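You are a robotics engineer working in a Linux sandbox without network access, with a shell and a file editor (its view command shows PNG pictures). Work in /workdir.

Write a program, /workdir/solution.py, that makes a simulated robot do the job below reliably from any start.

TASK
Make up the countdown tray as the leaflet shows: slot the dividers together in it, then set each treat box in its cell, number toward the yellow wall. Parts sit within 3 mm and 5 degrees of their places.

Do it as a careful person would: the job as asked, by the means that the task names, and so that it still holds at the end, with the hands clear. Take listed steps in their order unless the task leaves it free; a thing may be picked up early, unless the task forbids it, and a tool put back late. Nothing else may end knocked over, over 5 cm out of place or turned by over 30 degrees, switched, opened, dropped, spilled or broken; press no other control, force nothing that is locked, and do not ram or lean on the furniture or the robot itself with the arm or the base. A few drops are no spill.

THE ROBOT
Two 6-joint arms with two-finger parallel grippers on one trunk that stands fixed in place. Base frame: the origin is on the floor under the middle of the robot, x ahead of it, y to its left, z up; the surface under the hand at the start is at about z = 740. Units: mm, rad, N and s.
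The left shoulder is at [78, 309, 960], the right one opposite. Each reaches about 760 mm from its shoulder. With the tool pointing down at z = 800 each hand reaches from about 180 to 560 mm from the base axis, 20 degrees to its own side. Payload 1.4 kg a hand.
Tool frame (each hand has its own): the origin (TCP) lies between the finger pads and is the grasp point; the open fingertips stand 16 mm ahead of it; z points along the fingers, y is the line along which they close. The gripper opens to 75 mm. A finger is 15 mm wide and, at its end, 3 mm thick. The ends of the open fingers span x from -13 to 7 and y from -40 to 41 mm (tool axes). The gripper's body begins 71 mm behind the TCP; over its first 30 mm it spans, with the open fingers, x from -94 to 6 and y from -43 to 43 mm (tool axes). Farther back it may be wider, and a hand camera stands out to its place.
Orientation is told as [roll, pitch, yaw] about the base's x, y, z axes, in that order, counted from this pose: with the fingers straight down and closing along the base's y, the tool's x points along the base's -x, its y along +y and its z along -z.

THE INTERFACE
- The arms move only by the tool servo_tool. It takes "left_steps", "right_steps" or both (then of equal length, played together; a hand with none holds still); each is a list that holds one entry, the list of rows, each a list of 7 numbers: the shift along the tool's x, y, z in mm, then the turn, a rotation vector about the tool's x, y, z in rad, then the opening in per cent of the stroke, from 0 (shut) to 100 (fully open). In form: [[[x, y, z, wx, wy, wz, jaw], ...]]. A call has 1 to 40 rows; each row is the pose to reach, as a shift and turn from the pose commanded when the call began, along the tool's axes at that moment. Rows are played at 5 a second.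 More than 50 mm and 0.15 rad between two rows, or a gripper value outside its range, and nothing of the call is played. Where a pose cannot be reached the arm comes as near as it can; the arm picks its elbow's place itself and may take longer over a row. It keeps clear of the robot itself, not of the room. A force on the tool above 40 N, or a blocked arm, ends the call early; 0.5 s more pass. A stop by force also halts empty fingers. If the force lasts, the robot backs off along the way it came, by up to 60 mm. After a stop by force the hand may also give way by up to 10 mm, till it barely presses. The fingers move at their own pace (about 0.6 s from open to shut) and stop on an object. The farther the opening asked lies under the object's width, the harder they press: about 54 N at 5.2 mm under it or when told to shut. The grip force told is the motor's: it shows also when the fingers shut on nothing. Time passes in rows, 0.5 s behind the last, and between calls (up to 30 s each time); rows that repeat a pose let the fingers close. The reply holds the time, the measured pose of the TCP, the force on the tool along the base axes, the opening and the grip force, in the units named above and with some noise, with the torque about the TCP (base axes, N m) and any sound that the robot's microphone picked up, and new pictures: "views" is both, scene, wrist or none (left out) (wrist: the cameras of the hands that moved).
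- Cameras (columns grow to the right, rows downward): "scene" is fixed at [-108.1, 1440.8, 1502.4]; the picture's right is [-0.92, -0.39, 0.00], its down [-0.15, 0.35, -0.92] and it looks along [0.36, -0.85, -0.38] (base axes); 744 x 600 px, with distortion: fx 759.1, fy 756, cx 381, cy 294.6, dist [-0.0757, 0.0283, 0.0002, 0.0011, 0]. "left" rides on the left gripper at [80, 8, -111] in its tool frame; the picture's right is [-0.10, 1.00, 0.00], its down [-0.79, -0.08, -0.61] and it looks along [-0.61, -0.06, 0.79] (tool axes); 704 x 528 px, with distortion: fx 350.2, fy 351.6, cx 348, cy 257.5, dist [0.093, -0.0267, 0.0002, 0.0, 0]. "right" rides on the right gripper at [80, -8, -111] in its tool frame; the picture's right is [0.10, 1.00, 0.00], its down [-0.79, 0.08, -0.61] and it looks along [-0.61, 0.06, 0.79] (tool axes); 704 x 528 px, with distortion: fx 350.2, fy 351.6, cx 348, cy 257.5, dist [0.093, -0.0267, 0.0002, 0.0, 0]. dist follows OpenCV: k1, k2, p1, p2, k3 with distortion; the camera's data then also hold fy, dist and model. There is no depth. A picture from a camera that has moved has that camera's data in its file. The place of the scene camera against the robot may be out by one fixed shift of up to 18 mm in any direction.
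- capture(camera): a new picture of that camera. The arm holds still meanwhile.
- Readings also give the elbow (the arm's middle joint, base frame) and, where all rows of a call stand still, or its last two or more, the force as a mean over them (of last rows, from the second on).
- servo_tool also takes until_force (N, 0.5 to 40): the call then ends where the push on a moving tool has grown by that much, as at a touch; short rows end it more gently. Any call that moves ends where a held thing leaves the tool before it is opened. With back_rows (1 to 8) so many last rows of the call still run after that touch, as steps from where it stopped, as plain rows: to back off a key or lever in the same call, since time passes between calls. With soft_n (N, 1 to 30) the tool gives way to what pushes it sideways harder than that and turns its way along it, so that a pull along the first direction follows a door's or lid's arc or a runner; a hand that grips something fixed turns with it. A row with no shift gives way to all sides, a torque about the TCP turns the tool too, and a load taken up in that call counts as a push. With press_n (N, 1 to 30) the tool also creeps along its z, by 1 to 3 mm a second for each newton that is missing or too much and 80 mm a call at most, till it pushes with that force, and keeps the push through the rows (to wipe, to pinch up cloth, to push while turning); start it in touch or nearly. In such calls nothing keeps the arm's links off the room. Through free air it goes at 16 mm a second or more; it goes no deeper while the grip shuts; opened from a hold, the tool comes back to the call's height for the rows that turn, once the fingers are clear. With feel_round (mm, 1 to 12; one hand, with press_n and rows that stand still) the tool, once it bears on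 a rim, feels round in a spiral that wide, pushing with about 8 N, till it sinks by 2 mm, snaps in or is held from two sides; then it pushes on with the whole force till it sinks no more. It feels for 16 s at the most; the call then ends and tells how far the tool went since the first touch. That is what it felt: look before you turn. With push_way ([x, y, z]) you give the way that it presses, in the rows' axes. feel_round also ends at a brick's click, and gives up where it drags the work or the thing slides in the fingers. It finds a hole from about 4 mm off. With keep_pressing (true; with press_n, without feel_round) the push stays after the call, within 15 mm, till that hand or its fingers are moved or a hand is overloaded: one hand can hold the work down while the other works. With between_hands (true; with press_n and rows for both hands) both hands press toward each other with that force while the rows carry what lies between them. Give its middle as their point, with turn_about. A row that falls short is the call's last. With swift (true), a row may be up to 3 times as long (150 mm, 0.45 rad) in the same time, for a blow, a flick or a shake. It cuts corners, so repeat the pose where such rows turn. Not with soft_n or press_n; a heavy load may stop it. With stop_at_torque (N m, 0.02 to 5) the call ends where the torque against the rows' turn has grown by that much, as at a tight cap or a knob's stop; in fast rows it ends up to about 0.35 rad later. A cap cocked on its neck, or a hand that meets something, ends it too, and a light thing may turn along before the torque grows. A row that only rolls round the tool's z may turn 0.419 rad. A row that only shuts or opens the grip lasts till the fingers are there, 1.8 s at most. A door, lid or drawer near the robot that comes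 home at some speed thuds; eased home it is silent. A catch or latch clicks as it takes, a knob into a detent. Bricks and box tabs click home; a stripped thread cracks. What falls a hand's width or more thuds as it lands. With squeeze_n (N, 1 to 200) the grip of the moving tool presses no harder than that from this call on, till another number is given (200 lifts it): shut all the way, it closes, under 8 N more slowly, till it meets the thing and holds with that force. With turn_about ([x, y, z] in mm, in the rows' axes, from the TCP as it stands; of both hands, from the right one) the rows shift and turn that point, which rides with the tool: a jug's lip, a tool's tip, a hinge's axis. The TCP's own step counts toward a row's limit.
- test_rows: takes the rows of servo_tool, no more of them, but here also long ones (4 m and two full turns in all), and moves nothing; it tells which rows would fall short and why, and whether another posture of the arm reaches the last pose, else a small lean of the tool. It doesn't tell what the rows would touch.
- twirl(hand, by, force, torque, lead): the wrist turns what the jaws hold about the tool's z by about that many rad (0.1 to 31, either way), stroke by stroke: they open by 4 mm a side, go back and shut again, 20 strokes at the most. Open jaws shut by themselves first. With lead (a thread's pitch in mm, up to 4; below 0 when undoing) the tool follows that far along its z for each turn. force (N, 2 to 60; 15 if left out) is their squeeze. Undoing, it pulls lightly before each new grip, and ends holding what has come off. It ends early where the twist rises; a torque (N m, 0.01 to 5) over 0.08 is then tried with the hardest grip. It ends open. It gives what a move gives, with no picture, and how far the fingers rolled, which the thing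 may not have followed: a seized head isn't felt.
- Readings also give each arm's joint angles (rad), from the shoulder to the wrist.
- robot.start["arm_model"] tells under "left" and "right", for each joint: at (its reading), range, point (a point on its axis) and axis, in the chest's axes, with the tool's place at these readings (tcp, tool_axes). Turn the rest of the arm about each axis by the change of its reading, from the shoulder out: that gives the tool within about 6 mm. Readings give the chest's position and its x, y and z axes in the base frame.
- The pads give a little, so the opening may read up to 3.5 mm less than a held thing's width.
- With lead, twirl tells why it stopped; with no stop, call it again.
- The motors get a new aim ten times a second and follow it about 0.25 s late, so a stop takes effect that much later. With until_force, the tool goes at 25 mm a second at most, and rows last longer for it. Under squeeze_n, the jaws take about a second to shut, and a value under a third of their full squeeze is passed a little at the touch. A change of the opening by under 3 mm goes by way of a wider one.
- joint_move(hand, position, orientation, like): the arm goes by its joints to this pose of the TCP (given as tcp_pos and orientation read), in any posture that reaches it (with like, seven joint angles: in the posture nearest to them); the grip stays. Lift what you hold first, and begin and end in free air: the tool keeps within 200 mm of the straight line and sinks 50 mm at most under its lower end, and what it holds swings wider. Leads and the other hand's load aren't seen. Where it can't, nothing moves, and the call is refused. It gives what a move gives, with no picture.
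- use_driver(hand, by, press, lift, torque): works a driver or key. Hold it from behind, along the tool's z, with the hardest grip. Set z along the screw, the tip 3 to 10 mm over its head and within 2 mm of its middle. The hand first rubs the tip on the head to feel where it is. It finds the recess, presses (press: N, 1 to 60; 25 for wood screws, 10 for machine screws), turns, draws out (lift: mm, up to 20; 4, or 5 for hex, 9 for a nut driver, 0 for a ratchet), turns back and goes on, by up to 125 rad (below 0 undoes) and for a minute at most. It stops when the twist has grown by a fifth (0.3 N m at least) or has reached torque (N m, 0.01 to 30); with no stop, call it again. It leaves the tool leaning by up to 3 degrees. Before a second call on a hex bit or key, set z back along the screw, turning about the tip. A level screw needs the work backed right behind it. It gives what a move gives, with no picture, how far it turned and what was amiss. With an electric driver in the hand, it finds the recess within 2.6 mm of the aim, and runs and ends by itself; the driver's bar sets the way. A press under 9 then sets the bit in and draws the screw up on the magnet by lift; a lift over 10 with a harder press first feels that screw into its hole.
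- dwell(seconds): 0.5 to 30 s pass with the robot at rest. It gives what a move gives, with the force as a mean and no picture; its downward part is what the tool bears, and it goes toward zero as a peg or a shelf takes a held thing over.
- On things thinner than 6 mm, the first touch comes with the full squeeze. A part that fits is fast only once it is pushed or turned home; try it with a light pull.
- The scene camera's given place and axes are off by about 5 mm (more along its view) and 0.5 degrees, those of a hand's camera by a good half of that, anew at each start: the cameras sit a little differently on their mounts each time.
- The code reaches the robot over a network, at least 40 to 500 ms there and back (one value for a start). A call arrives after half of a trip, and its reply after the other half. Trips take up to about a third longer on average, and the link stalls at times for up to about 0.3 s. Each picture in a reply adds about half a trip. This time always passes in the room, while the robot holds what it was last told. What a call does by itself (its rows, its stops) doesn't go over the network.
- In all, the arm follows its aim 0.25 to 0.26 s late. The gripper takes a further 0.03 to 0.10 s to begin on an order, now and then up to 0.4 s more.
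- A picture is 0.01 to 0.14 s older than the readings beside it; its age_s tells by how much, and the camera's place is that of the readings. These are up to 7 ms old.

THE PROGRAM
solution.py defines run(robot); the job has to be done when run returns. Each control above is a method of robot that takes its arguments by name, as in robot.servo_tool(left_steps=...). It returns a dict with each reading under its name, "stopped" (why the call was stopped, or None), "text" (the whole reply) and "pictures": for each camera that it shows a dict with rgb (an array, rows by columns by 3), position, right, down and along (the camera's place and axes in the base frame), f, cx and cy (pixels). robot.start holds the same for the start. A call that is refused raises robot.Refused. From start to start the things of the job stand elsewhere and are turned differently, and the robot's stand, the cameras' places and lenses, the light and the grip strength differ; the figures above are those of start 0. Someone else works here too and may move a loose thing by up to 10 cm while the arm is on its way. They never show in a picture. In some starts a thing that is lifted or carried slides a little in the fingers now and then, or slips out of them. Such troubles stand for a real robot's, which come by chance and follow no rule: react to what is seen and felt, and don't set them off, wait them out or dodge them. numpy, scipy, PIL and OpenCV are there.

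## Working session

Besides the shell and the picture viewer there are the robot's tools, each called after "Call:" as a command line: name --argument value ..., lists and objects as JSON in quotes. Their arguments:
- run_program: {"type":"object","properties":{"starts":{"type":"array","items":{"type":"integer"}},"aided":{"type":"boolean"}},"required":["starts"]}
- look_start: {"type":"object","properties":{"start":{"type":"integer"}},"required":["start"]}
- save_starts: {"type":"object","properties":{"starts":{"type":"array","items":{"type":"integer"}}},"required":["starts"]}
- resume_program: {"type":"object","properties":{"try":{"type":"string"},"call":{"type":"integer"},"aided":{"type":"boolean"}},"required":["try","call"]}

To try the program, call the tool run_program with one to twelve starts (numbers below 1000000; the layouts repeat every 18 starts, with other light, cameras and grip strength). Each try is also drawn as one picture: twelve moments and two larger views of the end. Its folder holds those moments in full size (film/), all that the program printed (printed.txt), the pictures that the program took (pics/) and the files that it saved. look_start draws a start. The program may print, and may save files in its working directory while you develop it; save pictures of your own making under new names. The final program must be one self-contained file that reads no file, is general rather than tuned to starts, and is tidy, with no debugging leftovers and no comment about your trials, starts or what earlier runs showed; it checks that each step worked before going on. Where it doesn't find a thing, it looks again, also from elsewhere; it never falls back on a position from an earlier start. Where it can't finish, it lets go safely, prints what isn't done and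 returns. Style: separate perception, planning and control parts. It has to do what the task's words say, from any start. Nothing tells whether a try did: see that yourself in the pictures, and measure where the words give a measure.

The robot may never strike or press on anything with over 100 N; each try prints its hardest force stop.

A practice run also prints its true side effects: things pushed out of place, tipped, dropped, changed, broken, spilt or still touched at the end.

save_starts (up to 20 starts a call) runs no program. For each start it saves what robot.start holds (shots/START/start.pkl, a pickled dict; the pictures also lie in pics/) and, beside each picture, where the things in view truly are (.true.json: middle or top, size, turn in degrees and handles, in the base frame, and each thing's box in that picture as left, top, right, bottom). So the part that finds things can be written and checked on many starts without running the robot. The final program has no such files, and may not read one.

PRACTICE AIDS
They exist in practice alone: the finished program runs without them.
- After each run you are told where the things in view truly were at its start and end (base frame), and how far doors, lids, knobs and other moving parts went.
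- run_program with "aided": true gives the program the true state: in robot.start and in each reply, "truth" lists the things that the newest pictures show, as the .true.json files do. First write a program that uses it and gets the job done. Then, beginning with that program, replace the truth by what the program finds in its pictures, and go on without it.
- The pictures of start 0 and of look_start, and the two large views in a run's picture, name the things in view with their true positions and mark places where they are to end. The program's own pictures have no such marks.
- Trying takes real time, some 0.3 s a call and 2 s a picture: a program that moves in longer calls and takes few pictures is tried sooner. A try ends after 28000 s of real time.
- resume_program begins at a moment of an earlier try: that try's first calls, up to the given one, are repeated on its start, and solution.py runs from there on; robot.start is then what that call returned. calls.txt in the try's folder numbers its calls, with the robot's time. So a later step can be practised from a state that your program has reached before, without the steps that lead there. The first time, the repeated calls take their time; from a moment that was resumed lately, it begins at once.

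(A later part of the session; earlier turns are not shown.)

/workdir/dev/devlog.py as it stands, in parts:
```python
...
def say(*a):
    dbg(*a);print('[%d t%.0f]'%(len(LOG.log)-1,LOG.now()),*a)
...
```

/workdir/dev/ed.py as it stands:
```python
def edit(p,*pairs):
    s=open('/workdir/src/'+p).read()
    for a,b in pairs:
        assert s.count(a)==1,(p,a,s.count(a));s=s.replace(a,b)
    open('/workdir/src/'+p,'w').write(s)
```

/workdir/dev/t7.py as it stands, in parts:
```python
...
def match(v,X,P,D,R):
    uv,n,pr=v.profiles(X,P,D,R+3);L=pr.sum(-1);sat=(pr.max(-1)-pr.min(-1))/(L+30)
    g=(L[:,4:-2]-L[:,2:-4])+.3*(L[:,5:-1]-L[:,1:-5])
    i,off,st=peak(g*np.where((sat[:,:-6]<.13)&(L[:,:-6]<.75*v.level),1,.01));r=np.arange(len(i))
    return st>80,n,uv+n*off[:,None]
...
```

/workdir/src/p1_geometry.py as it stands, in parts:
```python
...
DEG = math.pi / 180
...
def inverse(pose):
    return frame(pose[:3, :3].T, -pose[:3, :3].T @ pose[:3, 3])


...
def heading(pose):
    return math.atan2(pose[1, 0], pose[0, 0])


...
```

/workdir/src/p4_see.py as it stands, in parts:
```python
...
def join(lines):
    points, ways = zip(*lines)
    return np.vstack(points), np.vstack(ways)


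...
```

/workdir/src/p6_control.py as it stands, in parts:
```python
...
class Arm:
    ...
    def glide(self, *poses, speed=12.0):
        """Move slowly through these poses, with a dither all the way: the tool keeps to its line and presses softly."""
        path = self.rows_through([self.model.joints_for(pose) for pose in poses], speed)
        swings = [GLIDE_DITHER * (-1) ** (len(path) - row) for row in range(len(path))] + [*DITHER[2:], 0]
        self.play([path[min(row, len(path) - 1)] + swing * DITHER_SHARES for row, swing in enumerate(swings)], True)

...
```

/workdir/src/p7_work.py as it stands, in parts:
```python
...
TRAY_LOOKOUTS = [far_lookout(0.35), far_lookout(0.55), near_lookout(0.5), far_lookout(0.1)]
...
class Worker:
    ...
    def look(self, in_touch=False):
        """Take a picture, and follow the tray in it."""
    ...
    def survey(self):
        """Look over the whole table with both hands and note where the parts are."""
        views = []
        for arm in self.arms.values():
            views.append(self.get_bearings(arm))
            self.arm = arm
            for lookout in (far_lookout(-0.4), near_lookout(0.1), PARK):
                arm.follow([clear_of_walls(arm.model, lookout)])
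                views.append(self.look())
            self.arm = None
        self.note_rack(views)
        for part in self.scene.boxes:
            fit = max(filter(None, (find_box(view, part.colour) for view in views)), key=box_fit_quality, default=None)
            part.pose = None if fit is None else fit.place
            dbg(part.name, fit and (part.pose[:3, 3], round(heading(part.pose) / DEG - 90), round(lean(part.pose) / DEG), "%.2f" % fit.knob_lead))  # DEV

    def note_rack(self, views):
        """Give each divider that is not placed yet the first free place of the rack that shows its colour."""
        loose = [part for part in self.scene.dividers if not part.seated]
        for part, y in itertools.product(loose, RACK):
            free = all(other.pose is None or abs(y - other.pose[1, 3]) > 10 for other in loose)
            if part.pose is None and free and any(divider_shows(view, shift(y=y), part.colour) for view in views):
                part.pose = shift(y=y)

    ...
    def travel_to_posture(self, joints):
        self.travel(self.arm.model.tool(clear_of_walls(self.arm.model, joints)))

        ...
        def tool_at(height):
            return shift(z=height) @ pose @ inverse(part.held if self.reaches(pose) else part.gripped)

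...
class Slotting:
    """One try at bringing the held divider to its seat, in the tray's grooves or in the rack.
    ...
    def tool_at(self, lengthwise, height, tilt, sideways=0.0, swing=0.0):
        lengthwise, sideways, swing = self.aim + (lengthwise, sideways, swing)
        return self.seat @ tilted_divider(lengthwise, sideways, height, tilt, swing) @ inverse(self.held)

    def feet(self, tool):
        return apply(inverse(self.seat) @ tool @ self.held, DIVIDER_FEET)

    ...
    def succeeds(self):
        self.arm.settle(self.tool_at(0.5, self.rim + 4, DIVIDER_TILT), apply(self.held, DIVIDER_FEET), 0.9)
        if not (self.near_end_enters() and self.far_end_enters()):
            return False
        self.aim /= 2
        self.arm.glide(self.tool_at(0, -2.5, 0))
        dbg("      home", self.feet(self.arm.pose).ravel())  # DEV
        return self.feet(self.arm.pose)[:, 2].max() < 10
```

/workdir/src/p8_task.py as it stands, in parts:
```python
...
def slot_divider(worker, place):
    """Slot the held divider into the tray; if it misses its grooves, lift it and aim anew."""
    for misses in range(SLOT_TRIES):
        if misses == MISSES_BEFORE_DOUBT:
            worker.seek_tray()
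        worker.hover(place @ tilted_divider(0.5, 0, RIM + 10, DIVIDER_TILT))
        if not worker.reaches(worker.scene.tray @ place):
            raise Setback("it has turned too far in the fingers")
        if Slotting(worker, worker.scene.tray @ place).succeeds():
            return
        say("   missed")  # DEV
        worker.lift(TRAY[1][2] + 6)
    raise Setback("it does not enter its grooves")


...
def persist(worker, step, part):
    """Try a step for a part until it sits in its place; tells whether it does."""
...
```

```bash
cd /workdir && ls runs | tail -30 | tr '\n' ' '; echo; sed -n 1,75p runs/025_start134/debug.txt | cut -c1-150; cat dev/devlog.py | head -70
```

```text
019_start123 020_start120 020_start123 021_start126 021_start127 021_start128 021_start129 021_start130 021_start131 022_start130 023_start130 024_start130 025_start132 025_start133 025_start134 025_start135 025_start136 025_start137 026_start138 026_start139 026_start140 026_start141 026_start142 026_start143 027_start144 027_start145 027_start146 027_start147 027_start148 027_start149 
   3 mount 55
   3 mount 57
   5    look True 919 tray 0 0 [0. 0.] 0.00
   7    look True 428 tray 101 103 [-0.02  0.23] -0.03
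   9    look True 493 tray 0 0 [-0.02  0.23] -0.03
  12 mount 48
  12 mount 56
  14    look True 362 tray 0 0 [-0.02  0.23] -0.03
  16    look True 371 tray 140 155 [-0.02  0.32] -0.00
  18    look True 328 tray 0 0 [-0.02  0.32] -0.00
  18 green treat box (array([ 146.5 , -364.63,    0.03]), -212, 0, '2.18')
  18 white treat box (array([-227.07,  227.19,   -6.02]), -185, 0, '1.50')
  18 orange treat box (array([-110.35, -345.57,   -2.75]), 87, 2, '0.57')
  18 red treat box (array([-124.  , -227.57,   -2.63]), 38, 8, '1.63')
  18 yellow treat box (array([141.28, 316.27,  -1.22]), -32, 1, '0.66')
  18 purple treat box (array([ -14.17, -160.12,    0.02]), -5, 0, '1.70')
  18 black treat box (array([ -99.03, -431.04,   -1.41]), -250, 0, '1.91')
  18 pink treat box (array([126.75, 156.93,   0.04]), -224, 0, '2.23')
  18 teal treat box (array([ 127.45, -514.22,   -5.97]), 36, 0, '1.63')
  18 black divider
  18   plan left 4.1 pitch 40
  20    look True 196 tray 210 233 [-0.07  0.53] -0.11
  20    rack 121 135 [  0.15 125.3   -0.02]
  21       approach [0.08 0.01 0.52]
  22    gap 2.1
  23    look True 138 tray 130 148 [-0.29  0.55] -0.13
  23    rack 44 50 [ -0.34 125.27  -0.01]
  23    gripped [-0.89  0.24 -0.66 -0.14 -0.   -0.01]
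  26    look True 363 tray 245 247 [0.15 0.35] 0.04
  26    held [-0.62 -0.01 -0.84  0.04 -0.72 -0.01]
  27       settle 1.81 [0.69 1.4  0.  ] [-0.53  0.19  0.09 -0.69 -1.25 -0.91]
  28       settle 0.40 [ 0.3  -0.02  0.79] [-0.62 -0.74  2.78 -2.76 -1.71 -1.05]
  28      near 0
  28       feet [-80.06   0.22  32.93  80.37   0.37  46.55]
  29       feet [-80.34   0.9   20.85  80.03   0.53  35.05]
  31    look True 213 tray 234 236 [-0.1   0.84] 0.21
  31       seen [-80.98   0.06  18.1   79.45  -0.78  31.55] [0. 0. 0.]
  31      far 0.0
  32       feet [-80.87   0.09  18.54  80.05   0.71  23.59]
  32       feet [-80.87   0.09  18.54  80.05   0.71  23.59]
  33       home [-78.69   0.58   1.41  82.31   0.69   2.77]
  37    look True 119 tray 216 227 [-0.19 -0.41] 0.38
  37    divider 153 154 [-80.53   0.07   1.29  80.47   0.12   0.7 ]
  37 black divider
  37   plan left 1.7 pitch 22
  39    look True 578 tray 171 175 [-0.43  0.99] 0.21
  39    rack 99 106 [ -0.15 209.07  -0.01]
  40       approach [0.59 0.36 0.62]
  41    gap 1.9
  42    look True 475 tray 114 118 [-0.79  0.97] 0.29
  42    rack 67 72 [  0.39 209.29   0.02]
  42    gripped [-0.    0.12 -0.71 -0.17  0.21 -0.17]
  45    look True 395 tray 261 288 [-0.51  1.14] 0.26
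  45    held [ 0.    0.01 -0.58 -0.02 -0.1   0.02]
  46       settle 0.66 [-0.52 -0.02  0.68] [-0.29 -0.4   1.25 -2.48 -1.3  -1.32]
  46      near 0
  46       feet [-79.97  -0.58  32.65  80.41  -0.62  46.75]
  47       feet [-79.15   0.8   20.59  81.17   0.12  35.41]
  49    look True 320 tray 267 296 [-0.44  1.42] 0.22
  49       seen [-80.77  -0.24  21.98  79.63  -0.64  35.9 ] [0. 0. 0.]
  49      far 0.0
  50       feet [-79.41   0.46  19.47  81.5    0.25  24.95]
  50       feet [-79.41   0.46  19.47  81.5    0.25  24.95]
  51       home [-79.71   0.8    0.41  81.29   0.56   0.78]
  55    look True 287 tray 138 154 [-0.38  1.56] 0.22
  55    divider 149 149 [-80.55   0.07   1.05  80.44   0.2    0.4 ]
  55 purple divider
  55   plan left 2.0 pitch 28
  57    look True 535 tray 219 236 [-0.57  1.54] -0.02
  57    rack 115 120 [  0.18 167.28   0.02]
  58       approach [ 0.51 -0.37  1.67]
  59    gap 1.9
  60    look True 438 tray 155 166 [-0.81  1.42] 0.05
  60    rack 81 84 [  0.19 167.25   0.02]
  60    gripped [-1.33  0.39 -1.76  0.41  0.34 -0.05]


# ---- DEV ONLY
import pickle as _pk, time as _time, traceback as _tb, copy as _copy, sys as _sys
_SEEN=set();_DBG=[];_VIEWS={};LOG=None
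def dbg(*a): _DBG.append('%4d '%(len(LOG.log)-1 if LOG else 0)+' '.join(str(x) for x in a))
def say(*a):
    dbg(*a);print('[%d t%.0f]'%(len(LOG.log)-1,LOG.now()),*a)
class _Log:
    def __init__(s,r): s._r=r;s.start=r.start;s.Refused=r.Refused;s.log=[('start',{},r.start)];s.t0=_time.time()
    def now(s): return [e[2]['t'] for e in s.log if 't' in e[2]][-1]
    def __getattr__(s,n):
        def f(**k):
            r=getattr(s._r,n)(**k);s.log.append((n,k,dict(r)))
            if r.get('stopped') or 'sound' in r.get('text','') or 'heard' in r.get('text',''): say('   CALL',r.get('stopped'),[l for l in r['text'].split('\n') if 'sound' in l or 'heard' in l])
            odd=[l for l in r.get('text','').split('\n') if not l.startswith(('left_','right_','t:','chest','taken','stop')) and 'joints allow' not in l]
            if odd and odd[0][:30] not in _SEEN: _SEEN.add(odd[0][:30]);say('   ODD',odd)
            return r
        return f
_look=Worker.look
def _look2(self,**k):
    v=_look(self,**k);arm=self.arm
    _VIEWS[len(LOG.log)-1]=dict(pic=LOG.log[-1][2]['pictures'][arm.hand],h=arm.hand,gap=arm.gap,mount=arm.model.mount,camera=v.camera,grey=v.palette.grey,tray=self.scene.tray,tool=arm.pose,on_board=v.on_board,fits=[],caller=_sys._getframe(1).f_code.co_name,model=_copy.deepcopy(arm.model.__dict__),joints=arm.joints,
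        parts=[_copy.deepcopy({k:x for k,x in p.__dict__.items() if k!="grip"}) for p in self.scene.dividers+self.scene.boxes],base=self.scene.base,load=self.load and self.load.name)
    return v
Worker.look=_look2
_run=run
def run(robot):
    np.set_printoptions(precision=2,suppress=True,linewidth=200)
    global LOG
    LOG=_Log(robot)
    try: _run(LOG)
    except Exception: print(_tb.format_exc())
    finally:
        open('debug.txt','w').write('\n'.join(_DBG)+'\n')
        _pk.dump((LOG.log,_VIEWS),open('log.pkl','wb'));print('real',round(_time.time()-LOG.t0),'cpu',round(_time.process_time()),'calls',len(LOG.log),'pics',sum(e[0]=='capture' for e in LOG.log))
```

```bash
cd /workdir && cat > dev/drift.py <<'E'
import sys,re,glob
import numpy as np
for d in sys.argv[1:]:
    print('==',d)
    cur='survey';out=[];vals=[]
    hand=''
    for l in open(d+'/debug.txt'):
        m=re.match(r'\s*\d+ (\w+ (divider|treat box))\s*$',l)
        if m:
            out.append((cur,hand,vals));cur=m.group(1);vals=[];continue
        m=re.match(r'\s*\d+\s+plan (\w+).*pitch (-?\d+)',l)
        if m: hand=m.group(1)[0]+m.group(2)
        m=re.match(r'\s*\d+\s+look True (\d+) tray (\d+) \d+ \[(.*)\] (\S+)',l)
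        if m and int(m.group(2))>=60: vals.append([float(x) for x in m.group(3).split()]+[float(m.group(4))])
    out.append((cur,hand,vals))
    for c,h,v in out[:5]:
        print('  %-15s %-4s'%(c,h),' '.join('(%.1f %.1f %.1f)'%tuple(x) for x in v))
    print('  boxes',' '.join('(%.1f %.1f %.1f)'%tuple(np.median(v,0)) for c,h,v in out[5:] if v))
E
python dev/drift.py runs/025_*
```

```text
== runs/025_start132
  survey               (0.0 0.9 -0.0) (-0.2 0.3 -0.1) (0.2 0.3 -0.0) (0.3 0.3 -0.1)
  black divider   l15  (0.1 0.3 -0.1) (0.1 0.3 -0.2) (0.1 0.0 -0.0) (-0.1 0.2 0.1) (-0.5 0.6 0.3)
  black divider   l7   (-0.6 0.3 0.3) (-0.6 0.2 0.3) (-0.5 0.3 0.3) (-0.7 0.4 0.4) (-0.6 0.7 0.4)
  purple divider  l20  (-0.8 0.5 0.3) (-1.1 0.5 0.3) (-0.6 0.3 0.4) (-0.4 0.3 0.4) (-0.7 0.6 0.3)
  purple divider  l20  (-0.8 0.3 0.4) (-0.9 0.2 0.5) (-0.7 0.4 0.4) (-0.6 0.4 0.4) (-1.0 0.5 0.4)
  boxes (-0.9 0.4 0.4) (-1.0 0.4 0.4) (-0.9 0.6 0.3) (-0.5 0.2 0.4) (-0.6 0.3 0.5) (-0.6 0.5 0.5) (-0.7 0.4 0.4) (-0.6 0.4 0.4) (-0.7 0.3 0.4)
== runs/025_start133
  survey               (-0.1 0.2 0.0) (-0.0 0.5 -0.2)
  black divider   l15  (0.1 0.3 -0.1) (-0.0 0.3 -0.2) (0.3 0.4 -0.0) (0.3 0.4 0.0) (1.1 1.1 0.1)
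  black divider   l7   (1.0 0.8 0.1) (1.0 0.6 0.2) (1.1 0.9 0.1) (1.1 1.1 0.1) (1.0 1.2 0.1) (1.1 1.3 0.1) (1.3 1.5 0.0) (1.6 1.7 -0.0)
  purple divider  l20  (1.1 1.6 -0.1) (0.8 1.5 -0.1) (1.4 1.3 -0.0) (1.6 1.2 0.0) (1.3 1.5 -0.0)
  purple divider  l20  (0.9 1.3 0.1) (1.1 1.4 -0.0) (1.2 1.4 0.0) (0.9 1.5 -0.1)
  boxes (1.1 1.4 -0.0) (1.4 1.6 -0.1) (1.4 1.6 0.0) (1.8 1.3 0.0) (2.0 1.2 0.2) (2.1 1.5 -0.1) (1.6 1.4 0.0) (1.7 1.5 0.1) (1.6 1.3 0.0)
== runs/025_start134
  survey               (-0.0 0.2 -0.0) (-0.0 0.3 -0.0)
  black divider   l40  (-0.1 0.5 -0.1) (-0.3 0.6 -0.1) (0.1 0.3 0.0) (-0.1 0.8 0.2) (-0.2 -0.4 0.4)
  black divider   l22  (-0.4 1.0 0.2) (-0.8 1.0 0.3) (-0.5 1.1 0.3) (-0.4 1.4 0.2) (-0.4 1.6 0.2)
  purple divider  l28  (-0.6 1.5 -0.0) (-0.8 1.4 0.1) (-0.3 1.3 0.1) (-0.3 1.3 0.1) (-0.3 1.2 0.1) (-1.4 1.2 -0.0)
  purple divider  l25  (-1.8 1.1 0.0) (-1.8 1.1 0.1) (-1.5 1.1 0.0) (-1.6 1.1 -0.0) (-1.8 1.3 -0.0)
  boxes (-2.2 1.3 -0.0) (-2.0 1.3 0.0) (-1.9 1.5 0.0) (-1.9 1.5 0.0) (-1.5 1.1 -0.1) (-1.7 1.4 -0.0) (-1.6 1.2 -0.1) (-1.8 1.1 -0.0) (-1.8 1.1 0.0) (-1.8 1.1 0.0)
== runs/025_start135
  survey               (-0.1 0.4 -0.0) (-0.1 0.9 0.0)
  black divider   l35  (0.0 0.3 -0.1) (0.1 0.3 -0.1) (0.3 0.1 0.0) (0.4 0.4 -0.1) (1.5 0.8 -0.5) (1.4 0.3 -0.6)
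  black divider   l18  (1.1 0.4 -0.8) (0.9 0.2 -0.7) (1.2 0.4 -0.8) (1.2 0.6 -0.7) (1.6 0.7 -0.7)
  purple divider  l28  (1.4 0.6 -0.8) (1.2 0.5 -0.7) (1.6 0.5 -0.7) (1.6 0.3 -0.7) (1.5 0.4 -0.7) (0.7 0.3 -0.8) (0.0 0.5 -1.1)
  purple divider  l20  (-0.2 0.2 -1.1) (-0.3 0.2 -1.0) (0.0 0.4 -1.1) (0.0 0.3 -1.1) (-0.1 0.4 -1.1) (-0.4 0.5 -1.1)
  boxes (-0.4 0.3 -1.1) (-0.7 0.4 -1.2) (-0.3 0.6 -1.1) (-0.6 0.5 -1.1) (-0.3 0.3 -1.2) (-0.3 0.4 -1.2) (-0.1 0.4 -1.1) (-0.4 0.4 -1.2) (-0.3 0.4 -1.1) (-0.4 0.4 -1.2)
== runs/025_start136
  survey               (-0.1 0.2 -0.0) (-0.4 0.7 -0.0)
  black divider   l18  (0.1 0.3 -0.1) (-0.1 0.2 -0.2) (0.0 0.0 0.0) (0.1 0.3 0.1) (0.2 0.8 0.1)
  black divider   l15  (-0.1 0.5 0.1) (-0.2 0.4 0.1) (0.2 0.6 0.1) (0.1 0.6 0.2) (0.3 1.0 0.1)
  purple divider  l20  (-0.1 0.8 -0.0) (-0.3 0.7 -0.0) (0.3 0.6 0.1) (0.5 0.6 0.1) (0.5 0.6 0.0) (-0.1 0.7 -0.1)
  purple divider  l20  (-0.4 0.6 0.0) (-0.2 0.5 0.0) (0.0 0.5 0.0) (-0.5 0.6 0.0)
  boxes (-0.2 0.5 0.0) (-0.2 0.3 0.0) (-0.1 0.5 0.1) (-0.0 0.5 0.1) (-0.2 0.6 0.0) (-0.2 0.1 0.1) (-0.2 0.3 0.1) (-0.0 -0.1 0.2) (-0.4 0.2 0.1)
== runs/025_start137
  survey               (-0.1 -0.1 0.1) (0.0 0.1 -0.1)
  black divider   l35  (-0.1 0.3 -0.1) (0.1 0.3 -0.1) (0.2 0.2 -0.0) (1.0 1.0 -0.2) (1.2 1.7 -0.2)
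  black divider   l18  (1.1 1.6 -0.3) (1.1 1.4 -0.2) (1.3 1.6 -0.3) (1.3 1.9 -0.3) (1.1 2.3 -0.2) (1.4 2.7 -0.3)
  purple divider  l28  (1.1 2.6 -0.5) (0.9 2.7 -0.6) (1.4 2.4 -0.5) (1.5 2.4 -0.5) (1.4 2.5 -0.4)
  purple divider  l22  (1.3 2.2 -0.4) (1.2 2.3 -0.3) (1.4 2.3 -0.4) (1.4 2.3 -0.4) (1.3 2.4 -0.4) (1.4 2.3 -0.3) (1.1 2.5 -0.3)
  boxes (1.1 2.6 -0.3) (1.2 2.4 -0.3) (1.1 2.6 -0.5) (1.4 2.6 -0.4) (1.3 2.2 -0.2) (1.4 2.3 -0.4) (1.4 2.1 -0.5) (1.4 2.4 -0.3)
```

```bash
cd /workdir && cat dev/short.py; cat dev/build.sh dev/final.sh; cat dev/ed.py; sed -n '/^class Scene/,/^def /p' src/p5_plan.py | head -110; grep -n "ON_DIVIDER =\|DIVIDER_TILT =" src/*.py; sed -n '/^def follow_tray/,/^def /p' src/p4_things.py; sed -n '/^def fit_board/,/^def /p' src/p4_things.py
```

```text
# ---- DEV ONLY: two dividers
ATTEMPTS_ALIKE = 1
def make_up_tray(worker):
    worker.survey()
    all(persist(worker, place_divider, part) for part in worker.scene.dividers[:2])
#!/bin/bash
# usage: build.sh [extra dev files...]
cd /workdir; cat src/p*.py "$@" > solution.py; python -c "import ast;ast.parse(open('solution.py').read())"
#!/bin/bash
cd /workdir; cat src/p*.py | grep -v "# DEV" > solution.py; python -c "import ast;ast.parse(open('solution.py').read())"; wc -l solution.py
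def edit(p,*pairs):
    s=open('/workdir/src/'+p).read()
    for a,b in pairs:
        assert s.count(a)==1,(p,a,s.count(a));s=s.replace(a,b)
    open('/workdir/src/'+p,'w').write(s)
class Scene:
    """What is known of the things on the table."""

    def __init__(self):
        self.tray = np.eye(4)
        self.base = None                             # the robot's base frame
        self.dividers = [Part(colour, DIVIDER, place) for colour, place in DIVIDER_STEPS]
        self.boxes = [Part(colour, BOX, place) for colour, place in BOX_STEPS.items()]
        self.failures = []                           # tool poses at which a step went wrong

    def blocks(self, skip=None):
        """All obstacles but one part, as poses and bounds."""
        blocks = FURNITURE + WALLS + [(self.base, bounds) for bounds in ROBOT_BODY] + [(self.tray, TRAY_BOTTOM)]
        blocks += [(self.tray @ turn(z=quarter * 90 * DEG), TRAY_WALL) for quarter in range(4)]
        for part in self.dividers + self.boxes:
            pose = self.tray @ part.place if part.seated else part.pose
            if part is not skip and pose is not None:
                blocks += [(pose, bounds) for bounds in part.solids]
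        return blocks

    def seated_dividers(self):
        return [(part.colour, part.place) for part in self.dividers if part.seated]

    def in_tray(self, pose, margin=0.0):
        return np.abs((inverse(self.tray) @ pose)[:2, 3]).max() < TRAY[1][0] + margin

    def sits_right(self, part, pose):
        """Whether a part that is seen at this pose is in its place."""
        error = inverse(self.tray @ part.place) @ pose
        if part.shape is DIVIDER:
            return error[2, 3] + DIVIDER[1][0] * abs(error[2, 0]) < 3.5
        return np.linalg.norm(error[:2, 3]) < 2.8 and error[2, 3] < 3.5 and max(abs(heading(error)), lean(error)) < 4.5 * DEG

    def blocked(self, part):
        """Whether another box lies in or over a box's cell."""
        others = [other.pose @ MIDDLE for other in self.boxes if other is not part and other.pose is not None and not other.seated]
        return any(np.abs((inverse(self.tray @ part.place) @ pose)[:2, 3]).max() < 2 * BOX[1][0] for pose in others)

    def spare_places(self, part):
        """Where a held part can be put back, best first: where it was taken, if it stood there, or on a free place."""
        if part.shape is BOX and lean(part.pose) > 45 * DEG:
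            return [part.pose]
        if part.shape is BOX:
            spots = sorted(staging_spots(self, part), key=lambda spot: abs(spot[1, 3] - part.pose[1, 3]))
            free = [spot @ turn(z=heading(part.pose)) @ shift(-KNOB_X) for spot in spots]
        else:
            taken = [other.pose[1, 3] for other in self.dividers if other.pose is not None and not other.seated]
            free = [shift(y=y) for y in RACK if all(abs(y - other) > 10 for other in taken)]
        return ([part.pose] if stands(part.pose) and not self.in_tray(part.pose) else []) + free


def hand_balls(hand, gap):
src/p5_plan.py:13:DIVIDER_TILT = 5 * DEG
src/p5_plan.py:22:ON_DIVIDER = Grip(20.0, 10.0, 200, (0.8, 4.5))
def follow_tray(view, tray, dividers):
    """Fit the tray at about this pose."""
    stayed = fit_tray(view, tray, spread((1, 1, 0.1), (0.05, 0.05, 0.5)), dividers)
    return unless_far_better(stayed, [fit_tray(view, tray, spread((12, 12, 0.1), (0.05, 0.05, 6)), dividers)])


def tray_is_gone(view, tray, white_boxes):
```

```bash
cd /workdir && cp -r src dev/src_v2 && python - <<'E'
import sys; sys.path.insert(0,'dev')
from ed import edit
edit('p5_plan.py',
("""        self.tray = np.eye(4)
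        self.base = None ""","""        self.tray = np.eye(4)
        self.tray_home = np.eye(4)                   # where the tray stood before the work began
        self.base = None """),
("""    def in_tray(self, pose, margin=0.0):""","""    def tray_drift(self):
        \"\"\"How far the cell that has moved most lies from where it was before the work began.\"\"\"
        return max(np.linalg.norm(((self.tray - self.tray_home) @ box.place)[:2, 3]) for box in self.boxes)

    def in_tray(self, pose, margin=0.0):"""))
edit('p7_work.py',
("""        self.note_rack(views)
        for part in self.scene.boxes:""","""        self.scene.tray_home = self.scene.tray
        self.note_rack(views)
        for part in self.scene.boxes:"""),
("""        return self.feet(self.arm.pose)[:, 2].max() < 10
""","""        return self.feet(self.arm.pose)[:, 2].max() < 10

    def ease_tray_back(self):
        \"\"\"The light tray gives way a little to each divider; slide it back by the seated one, while that is still held.\"\"\"
        scene = self.worker.scene
        for _ in range(5):
            view = self.worker.look(in_touch=True)
            say("   drift %.2f" % scene.tray_drift(), (scene.tray - scene.tray_home)[:2, 3], "%.2f" % (heading(inverse(scene.tray_home) @ scene.tray) / DEG), view.on_board, view.tray_edges, self.feet(self.arm.pose)[:, 2])  # DEV
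            if not (view.on_board and view.tray_edges >= 60 and 0.9 < scene.tray_drift() < 8):
                return
            self.seat = scene.tray_home @ inverse(scene.tray) @ self.seat
            self.arm.glide(self.tool_at(0, -1.5, 0))
"""))
edit('p8_task.py',
("""        if Slotting(worker, worker.scene.tray @ place).succeeds():
            return
""","""        slotting = Slotting(worker, worker.scene.tray @ place)
        if slotting.succeeds():
            if worker.load is worker.scene.dividers[-1]:
                slotting.ease_tray_back()
            return
"""))
E
cat > dev/four.py <<'E'


# ---- DEV ONLY: the dividers alone
def make_up_tray(worker):
    worker.survey()
    say("HOME", worker.scene.tray_home[:2, 3], heading(worker.scene.tray_home) / DEG)
    all(persist(worker, place_divider, part) for part in worker.scene.dividers)
    for lookout in TRAY_LOOKOUTS[:3]:
        worker.travel_to_posture(lookout)
        view = worker.look()
        say("END", view.tray_edges, worker.scene.tray[:2, 3], "%.2f" % (heading(worker.scene.tray) / DEG))
E
bash dev/build.sh dev/devlog.py dev/four.py
```

```text
(no output)
```

Call:
run_program --starts '[146,144,149,140]'

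```text
start 146: the program ran to its end; ended at 240 s after 116 calls; force stops 0; side effects: none; picture: runs/028_start146/film.png
truly, at the start (base frame, mm): black divider middle [530.0, 120.0, 760.0], turned 0.0 degrees; purple divider middle [530.0, 162.0, 760.0], turned 0.0 degrees; black divider middle [530.0, 204.0, 760.0], turned 0.0 degrees; purple divider middle [530.0, 246.0, 760.0], turned 0.0 degrees; orange treat box middle [578.0, -521.0, 769.0], turned -162.0 degrees; white treat box middle [500.0, 422.0, 769.0], turned 77.0 degrees; green treat box middle [462.0, -233.0, 775.0], turned 153.0 degrees; purple treat box middle [688.0, -425.0, 775.0], turned 76.0 degrees; yellow treat box middle [404.0, 365.0, 772.0], turned 40.0 degrees; red treat box middle [661.0, -244.0, 775.0], turned -32.0 degrees; teal treat box middle [542.0, -148.0, 775.0], turned -57.0 degrees; pink treat box middle [676.0, 370.0, 772.0], turned 84.0 degrees; black treat box middle [461.0, -335.0, 775.0], turned -30.0 degrees
truly, at the end (base frame, mm): black divider middle [557.0, -5.0, 764.0], turned -90.0 degrees; purple divider middle [531.0, -32.0, 764.0], turned 0.0 degrees; black divider middle [504.0, -5.0, 764.0], turned -90.0 degrees; purple divider middle [530.0, 21.0, 764.0], turned 0.0 degrees; orange treat box middle [578.0, -521.0, 769.0], turned -162.0 degrees; white treat box middle [500.0, 422.0, 769.0], turned 77.0 degrees; green treat box middle [462.0, -233.0, 775.0], turned 153.0 degrees; purple treat box middle [688.0, -425.0, 775.0], turned 76.0 degrees; yellow treat box middle [404.0, 365.0, 772.0], turned 40.0 degrees; red treat box middle [661.0, -244.0, 775.0], turned -32.0 degrees; teal treat box middle [542.0, -148.0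, 775.0], turned -57.0 degrees; pink treat box middle [676.0, 370.0, 772.0], turned 84.0 degrees; black treat box middle [461.0, -335.0, 775.0], turned -30.0 degrees
[18 t25] HOME [-0.12  0.38] -0.062254556426714104
[18 t25] black divider
[40 t83]    divider 134 138 [-80.51   0.09   1.05  80.49   0.15   0.79]
[40 t83] black divider
[60 t129]    divider 137 142 [-80.54   0.09   1.48  80.46   0.21   1.06]
[60 t129] purple divider
[79 t172]    divider 127 130 [-80.56  -0.01  -0.25  80.43  -0.17   0.62]
[79 t172] purple divider
[96 t210]    drift 1.47 [ 1.3 -0.2] -0.15 True 239 [0.48 1.4 ]
[98 t212]    drift 1.46 [ 1.26 -0.17] -0.18 True 248 [0.53 1.54]
[100 t215]    drift 1.39 [ 1.21 -0.17] -0.16 True 250 [0.92 1.91]
[102 t217]    drift 1.42 [ 1.3 -0.1] -0.11 True 253 [0.88 2.55]
[104 t220]    drift 1.17 [ 1.1  -0.17] -0.06 True 247 [0.52 2.99]
[109 t227]    divider 143 144 [-80.56  -0.02   0.59  80.44  -0.15  -0.28]
[111 t230] END 359 [0.5  0.61] 0.00
[113 t233] END 340 [0.44 0.57] -0.01
[115 t236] END 17 [0.44 0.57] -0.01
Not in place: green treat box, white treat box, orange treat box, red treat box, yellow treat box, purple treat box, black treat box, pink treat box, teal treat box.
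real 358 cpu 22 calls 117 pics 39

start 144: the program ran to its end; ended at 270 s after 110 calls; force stops 0; side effects: none; picture: runs/028_start144/film.png
truly, at the start (base frame, mm): black divider middle [530.0, 170.0, 760.0], turned 0.0 degrees; purple divider middle [530.0, 212.0, 760.0], turned 0.0 degrees; black divider middle [530.0, 254.0, 760.0], turned 0.0 degrees; purple divider middle [530.0, 296.0, 760.0], turned 0.0 degrees; orange treat box middle [456.0, -464.0, 769.0], turned 135.0 degrees; white treat box middle [310.0, 282.0, 769.0], turned 172.0 degrees; green treat box middle [690.0, -373.0, 775.0], turned 120.0 degrees; purple treat box middle [286.0, -257.0, 769.0], turned 57.0 degrees; yellow treat box middle [673.0, 207.0, 775.0], turned 38.0 degrees; red treat box middle [490.0, -177.0, 775.0], turned 28.0 degrees; teal treat box middle [641.0, -465.0, 769.0], turned 117.0 degrees; pink treat box middle [403.0, 379.0, 773.0], turned -62.0 degrees; black treat box middle [293.0, -357.0, 769.0], turned 148.0 degrees; countdown tray middle [530.0, 45.0, 762.0], turned -90.0 degrees; countdown project board middle [565.0, -5.0, 747.0], turned -90.0 degrees
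truly, at the end (base frame, mm): black divider middle [558.0, 45.0, 764.0], turned -90.0 degrees; purple divider middle [531.0, 18.0, 764.0], turned 0.0 degrees; black divider middle [504.0, 45.0, 764.0], turned -90.0 degrees; purple divider middle [531.0, 71.0, 764.0], turned 0.0 degrees; orange treat box middle [456.0, -464.0, 769.0], turned 135.0 degrees; white treat box middle [310.0, 282.0, 769.0], turned 172.0 degrees; green treat box middle [690.0, -373.0, 775.0], turned 120.0 degrees; purple treat box middle [286.0, -257.0, 769.0], turned 57.0 degrees; yellow treat box middle [673.0, 207.0, 775.0], turned 38.0 degrees; red treat box middle [490.0, -177.0, 775.0], turned 28.0 degrees; teal treat box middle [641.0, -465.0, 769.0], turned 117.0 degrees; pink treat box middle [403.0, 379.0, 773.0], turned -62.0 degrees; black treat box middle [293.0, -357.0, 769.0], turned 148.0 degrees
[18 t31] HOME [0.1  0.33] -0.22153864810941168
[18 t31] black divider
[36 t86]    divider 131 135 [-80.55   0.1    0.43  80.45   0.28   0.65]
[36 t86] black divider
[57 t142]    divider 158 158 [-80.6    0.12   0.74  80.4    0.41   0.68]
[57 t142] purple divider
[75 t190]    divider 138 145 [-80.61  -0.07   0.3   80.39  -0.31   0.72]
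[75 t190] purple divider
[90 t231]    drift 1.05 [ 0.88 -0.21] 0.13 True 227 [1.32 1.96]
[92 t235]    drift 1.02 [ 0.85 -0.2 ] 0.12 True 229 [1.47 2.22]
[94 t238]    drift 1.06 [ 0.89 -0.21] 0.13 True 235 [1.21 2.03]
[96 t242]    drift 1.02 [ 0.86 -0.24] 0.11 True 229 [1.26 2.28]
[98 t245]    drift 1.05 [ 0.87 -0.23] 0.12 True 229 [1.12 2.62]
[103 t254]    divider 140 143 [-80.58  -0.    -0.66  80.42  -0.21   0.37]
[105 t258] END 377 [0.72 0.29] -0.13
[107 t261] END 345 [0.68 0.35] -0.17
[109 t265] END 117 [0.71 0.11] -0.29
Not in place: green treat box, white treat box, orange treat box, red treat box, yellow treat box, purple treat box, black treat box, pink treat box, teal treat box.
real 368 cpu 20 calls 111 pics 37

start 149: the program ran to its end; ended at 226 s after 117 calls; force stops 0; side effects: none; picture: runs/028_start149/film.png
truly, at the start (base frame, mm): black divider middle [530.0, 270.0, 760.0], turned 0.0 degrees; purple divider middle [530.0, 312.0, 760.0], turned 0.0 degrees; black divider middle [530.0, 354.0, 760.0], turned 0.0 degrees; purple divider middle [530.0, 396.0, 760.0], turned 0.0 degrees; orange treat box middle [540.0, -62.0, 775.0], turned -10.0 degrees; white treat box middle [532.0, 553.0, 769.0], turned -116.0 degrees; green treat box middle [441.0, -357.0, 769.0], turned -136.0 degrees; purple treat box middle [563.0, -171.0, 775.0], turned 7.0 degrees; yellow treat box middle [447.0, 508.0, 773.0], turned -137.0 degrees; red treat box middle [477.0, 15.0, 775.0], turned -6.0 degrees; teal treat box middle [709.0, -214.0, 775.0], turned -56.0 degrees; pink treat box middle [666.0, 206.0, 775.0], turned -80.0 degrees; black treat box middle [638.0, 5.0, 775.0], turned 75.0 degrees; countdown tray middle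 [530.0, 145.0, 762.0], turned -90.0 degrees; countdown project board middle [565.0, 95.0, 747.0], turned -90.0 degrees
truly, at the end (base frame, mm): black divider middle [557.0, 146.0, 764.0], turned -90.0 degrees; purple divider middle [531.0, 119.0, 764.0], turned 0.0 degrees; black divider middle [504.0, 146.0, 764.0], turned -90.0 degrees; purple divider middle [530.0, 172.0, 764.0], turned 0.0 degrees; orange treat box middle [540.0, -62.0, 775.0], turned -10.0 degrees; white treat box middle [532.0, 553.0, 769.0], turned -116.0 degrees; green treat box middle [441.0, -357.0, 769.0], turned -136.0 degrees; purple treat box middle [563.0, -171.0, 775.0], turned 7.0 degrees; yellow treat box middle [447.0, 508.0, 773.0], turned -137.0 degrees; red treat box middle [477.0, 15.0, 775.0], turned -6.0 degrees; teal treat box middle [709.0, -214.0, 775.0], turned -56.0 degrees; pink treat box middle [666.0, 206.0, 775.0], turned -80.0 degrees; black treat box middle [638.0, 5.0, 775.0], turned 75.0 degrees
[18 t21] HOME [0.17 0.33] -0.06244819135057436
[18 t21] black divider
[38 t71]    divider 170 170 [-80.58   0.11   0.87  80.41   0.33   0.54]
[38 t71] black divider
[62 t124]    divider 172 172 [-80.59   0.12   1.55  80.41   0.32   0.88]
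[62 t124] purple divider
[82 t165]    divider 156 156 [-80.61  -0.05   0.32  80.39  -0.28   0.44]
[82 t165] purple divider
[97 t198]    drift 1.38 [0.59 1.14] 0.07 True 296 [-0.77 -0.66]
[99 t201]    drift 1.34 [0.57 1.11] 0.07 True 295 [-0.43  0.1 ]
[101 t203]    drift 1.38 [0.61 1.11] 0.09 True 296 [-0.53  0.16]
[103 t205]    drift 1.32 [0.56 1.1 ] 0.07 True 305 [0.25 0.3 ]
[105 t208]    drift 1.33 [0.6  1.05] 0.09 True 296 [-0.86 -0.16]
[110 t215]    divider 156 157 [-80.61  -0.06   0.38  80.39  -0.3    0.74]
[112 t218] END 271 [0.49 1.7 ] 0.00
[114 t220] END 383 [0.4  1.52] 0.01
[116 t223] END 206 [0.03 1.11] 0.01
Not in place: green treat box, white treat box, orange treat box, red treat box, yellow treat box, purple treat box, black treat box, pink treat box, teal treat box.
real 352 cpu 21 calls 118 pics 40

start 140: the program ran to its end; ended at 281 s after 120 calls; force stops 0; side effects: none; picture: runs/028_start140/film.png
truly, at the start (base frame, mm): black divider middle [480.0, 70.0, 760.0], turned 0.0 degrees; purple divider middle [480.0, 112.0, 760.0], turned 0.0 degrees; black divider middle [480.0, 154.0, 760.0], turned 0.0 degrees; purple divider middle [480.0, 196.0, 760.0], turned 0.0 degrees; orange treat box middle [488.0, -255.0, 775.0], turned -174.0 degrees; white treat box middle [252.0, 259.0, 769.0], turned -34.0 degrees; green treat box middle [298.0, -237.0, 769.0], turned 159.0 degrees; purple treat box middle [607.0, -241.0, 775.0], turned -22.0 degrees; yellow treat box middle [353.0, 173.0, 773.0], turned -90.0 degrees; red treat box middle [570.0, -335.0, 775.0], turned 114.0 degrees; teal treat box middle [299.0, -412.0, 769.0], turned -76.0 degrees; pink treat box middle [615.0, 127.0, 775.0], turned 55.0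 degrees; black treat box middle [409.0, -237.0, 775.0], turned -179.0 degrees; countdown project board middle [515.0, -105.0, 747.0], turned -90.0 degrees; countdown tray middle [480.0, -55.0, 762.0], turned -90.0 degrees
truly, at the end (base frame, mm): black divider middle [506.0, -56.0, 764.0], turned 90.0 degrees; purple divider middle [480.0, -82.0, 764.0], turned 0.0 degrees; black divider middle [453.0, -55.0, 764.0], turned -90.0 degrees; purple divider middle [479.0, -29.0, 764.0], turned 0.0 degrees; orange treat box middle [488.0, -255.0, 775.0], turned -174.0 degrees; white treat box middle [252.0, 259.0, 769.0], turned -34.0 degrees; green treat box middle [298.0, -237.0, 769.0], turned 159.0 degrees; purple treat box middle [607.0, -241.0, 775.0], turned -22.0 degrees; yellow treat box middle [353.0, 173.0, 773.0], turned -90.0 degrees; red treat box middle [570.0, -335.0, 775.0], turned 114.0 degrees; teal treat box middle [299.0, -412.0, 769.0], turned -76.0 degrees; pink treat box middle [615.0, 127.0, 775.0], turned 55.0 degrees; black treat box middle [409.0, -237.0, 775.0], turned -179.0 degrees
[18 t28] HOME [-0.16  0.65] 0.013922433257016078
[18 t28] black divider
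[40 t92]    divider 150 153 [-80.49  -0.05   0.71  80.51  -0.03   1.15]
[40 t92] black divider
[60 t147]    divider 157 157 [-80.57   0.09   0.57  80.43   0.29   0.68]
[60 t147] purple divider
[82 t202]    divider 139 140 [-80.54   0.05  -0.35  80.46  -0.07   0.  ]
[82 t202] purple divider
[101 t248]    drift 1.16 [ 0.17 -1.13] 0.02 True 271 [-0.15  0.81]
[103 t251]    drift 1.16 [ 0.15 -1.15] 0.00 True 278 [-0.24  0.54]
[105 t254]    drift 1.14 [ 0.16 -1.13] 0.00 True 274 [-0.19  0.82]
[107 t257]    drift 1.05 [ 0.23 -0.99] 0.02 True 275 [0.94 1.9 ]
[109 t260]    drift 0.81 [ 0.11 -0.8 ] 0.00 True 235 [-0.38  0.68]
[113 t266]    divider 150 152 [-80.59  -0.04   0.26  80.41  -0.23   0.39]
[115 t270] END 444 [-0.12 -0.13] -0.01
[117 t273] END 392 [-0.14 -0.14] 0.02
[119 t276] END 96 [-0.25 -0.03] 0.01
Not in place: green treat box, white treat box, orange treat box, red treat box, yellow treat box, purple treat box, black treat box, pink treat box, teal treat box.
real 404 cpu 21 calls 121 pics 39
```

```bash
cd /workdir && cp dev/final_v2.py solution.py && python dev/drift.py runs/028_* | grep -v boxes; for s in 146 144 149; do echo $s; grep -n capture runs/027_start$s/calls.txt | cut -d: -f1 | tr '\n' ' '; echo; done; cat runs/027_start146/pics/120_left.json | head -c 700
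```

```text
== runs/028_start140
  survey               (-0.2 0.4 0.0) (-0.2 0.7 0.0)
  black divider   r22  (-0.0 0.3 -0.1) (0.1 0.4 -0.0) (0.0 -0.4 0.0) (-0.0 -0.4 -0.0) (0.5 -0.8 -0.1)
  black divider   l18  (0.5 -0.4 -0.1) (0.3 -0.3 -0.1) (0.5 -0.4 -0.0) (0.4 -0.2 -0.1) (0.8 0.1 -0.0)
  purple divider  l28  (0.8 -0.1 -0.3) (0.6 -0.1 -0.3) (1.0 -0.3 -0.1) (0.9 -0.2 -0.1) (0.9 -0.4 -0.1) (0.7 -0.3 -0.1)
  purple divider  l22  (0.3 -0.3 -0.1) (0.7 -0.4 -0.1) (0.7 -0.4 -0.1) (0.4 -0.4 -0.1) (0.3 -0.4 -0.0) (0.0 -0.5 0.0) (-0.0 -0.5 0.0) (-0.0 -0.5 0.0) (0.1 -0.3 0.0) (-0.1 -0.1 0.0) (-0.2 0.0 -0.0) (-0.1 -0.1 -0.0) (-0.1 -0.1 0.0) (-0.2 -0.0 0.0)
== runs/028_start144
  survey               (-0.1 0.1 -0.1) (0.1 0.3 -0.2)
  black divider   l30  (0.2 0.3 -0.1) (0.1 0.3 -0.1) (0.1 0.5 0.0) (0.4 0.3 -0.1) (1.0 0.3 -0.2)
  black divider   l10  (0.6 0.3 -0.1) (0.6 0.1 0.0) (0.8 0.3 -0.1) (0.7 0.6 -0.1) (0.7 0.7 -0.1) (1.1 0.9 -0.1)
  purple divider  l22  (0.8 0.7 -0.2) (0.3 0.6 0.0) (0.9 0.5 -0.1) (1.1 0.5 -0.1) (0.8 0.6 -0.1)
  purple divider  l22  (0.4 0.4 -0.0) (0.4 0.1 -0.1) (0.7 0.3 -0.1) (0.8 0.3 -0.0) (1.0 0.1 -0.1) (0.9 0.1 -0.1) (1.0 0.1 -0.1) (0.9 0.1 -0.1) (1.0 0.1 -0.1) (0.8 0.4 -0.2) (0.7 0.3 -0.1) (0.7 0.3 -0.2) (0.7 0.1 -0.3)
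== runs/028_start146
  survey               (-0.1 0.0 0.0) (-0.1 0.4 -0.1)
  black divider   l38  (-0.1 0.3 -0.1) (-0.1 0.4 -0.1) (0.0 0.2 -0.0) (0.7 0.5 -0.1) (0.6 0.7 -0.1) (0.7 0.7 -0.1)
  black divider   l20  (0.4 0.4 -0.2) (0.3 0.4 -0.2) (0.8 0.5 -0.2) (0.8 0.6 -0.1) (0.6 0.6 -0.1) (0.9 1.0 -0.1)
  purple divider  l30  (0.7 0.7 -0.3) (0.5 0.8 -0.4) (1.0 0.7 -0.3) (0.8 0.7 -0.3) (0.9 0.6 -0.2)
  purple divider  l25  (0.7 0.6 -0.2) (0.9 0.4 -0.2) (1.1 0.4 -0.2) (1.1 0.5 -0.2) (1.2 0.2 -0.2) (1.1 0.2 -0.2) (1.1 0.2 -0.2) (1.2 0.3 -0.2) (1.0 0.2 -0.1) (0.5 0.6 -0.0) (0.5 0.6 0.0) (0.4 0.6 -0.0)
== runs/028_start149
  survey               (0.1 0.7 0.0) (-0.3 0.3 -0.0) (-0.0 -0.7 0.0) (0.2 0.3 -0.1)
  black divider   l7   (0.1 0.2 -0.1) (-0.1 0.2 -0.2) (0.2 0.2 -0.0) (0.1 0.3 0.1) (0.1 0.6 0.1) (0.4 1.1 0.1)
  black divider   l7   (0.2 1.1 0.1) (0.3 0.9 0.1) (0.4 1.1 0.0) (0.4 1.3 0.0) (0.4 1.5 0.0) (0.3 1.8 -0.0) (0.6 1.8 -0.0)
  purple divider  l15  (0.3 1.8 -0.2) (0.0 1.8 -0.2) (0.5 1.5 -0.1) (0.7 1.5 -0.0) (0.7 1.5 -0.1) (0.8 1.7 -0.1)
  purple divider  l15  (0.5 1.5 0.1) (0.4 1.4 0.3) (0.7 1.6 -0.0) (0.8 1.5 0.0) (0.8 1.5 0.0) (0.7 1.4 0.0) (0.8 1.4 0.0) (0.7 1.4 0.0) (0.8 1.4 0.0) (0.5 1.6 0.0) (0.5 1.7 0.0) (0.4 1.5 0.0) (0.0 1.1 0.0)
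146
3 5 7 9 12 14 16 18 20 23 26 30 36 38 41 44 48 50 56 58 61 64 69 75 77 80 83 88 90 96 99 106 108 112 118 121 127 134 137 142 148 150 154 160 163 168 174 177 183 189 194 200 203 207 213 216 222 228 233 239 241 246 252 254 
144
3 5 7 9 12 14 16 18 20 23 26 30 36 38 42 45 49 51 57 59 62 65 69 75 77 80 83 88 94 97 102 107 112 118 121 125 131 134 139 146 148 153 159 162 167 172 177 183 186 190 196 200 206 209 213 219 222 226 232 235 240 246 249 
149
3 5 7 9 12 14 16 18 20 23 26 32 34 40 42 45 48 53 55 61 63 66 69 73 79 81 84 87 91 97 100 107 109 111 116 122 128 134 136 141 147 149 153 159 161 166 172 174 179 187 190 196 202 207 214 217 223 229 234 240 242 247 253 256 261 267 272 280 282 
{"position": [403.9, 100.6, 897.2], "right": [0.1111, 0.9913, 0.0701], "down": [0.4499, -0.1131, 0.8858], "along": [0.8861, -0.0669, -0.4586], "f": 350.2, "cx": 348.0, "cy": 257.5, "fy": 351.6, "dist": [0.093, -0.0267, 0.0002, 0.0, 0], "model": "radial", "age_s": 0.045}
```

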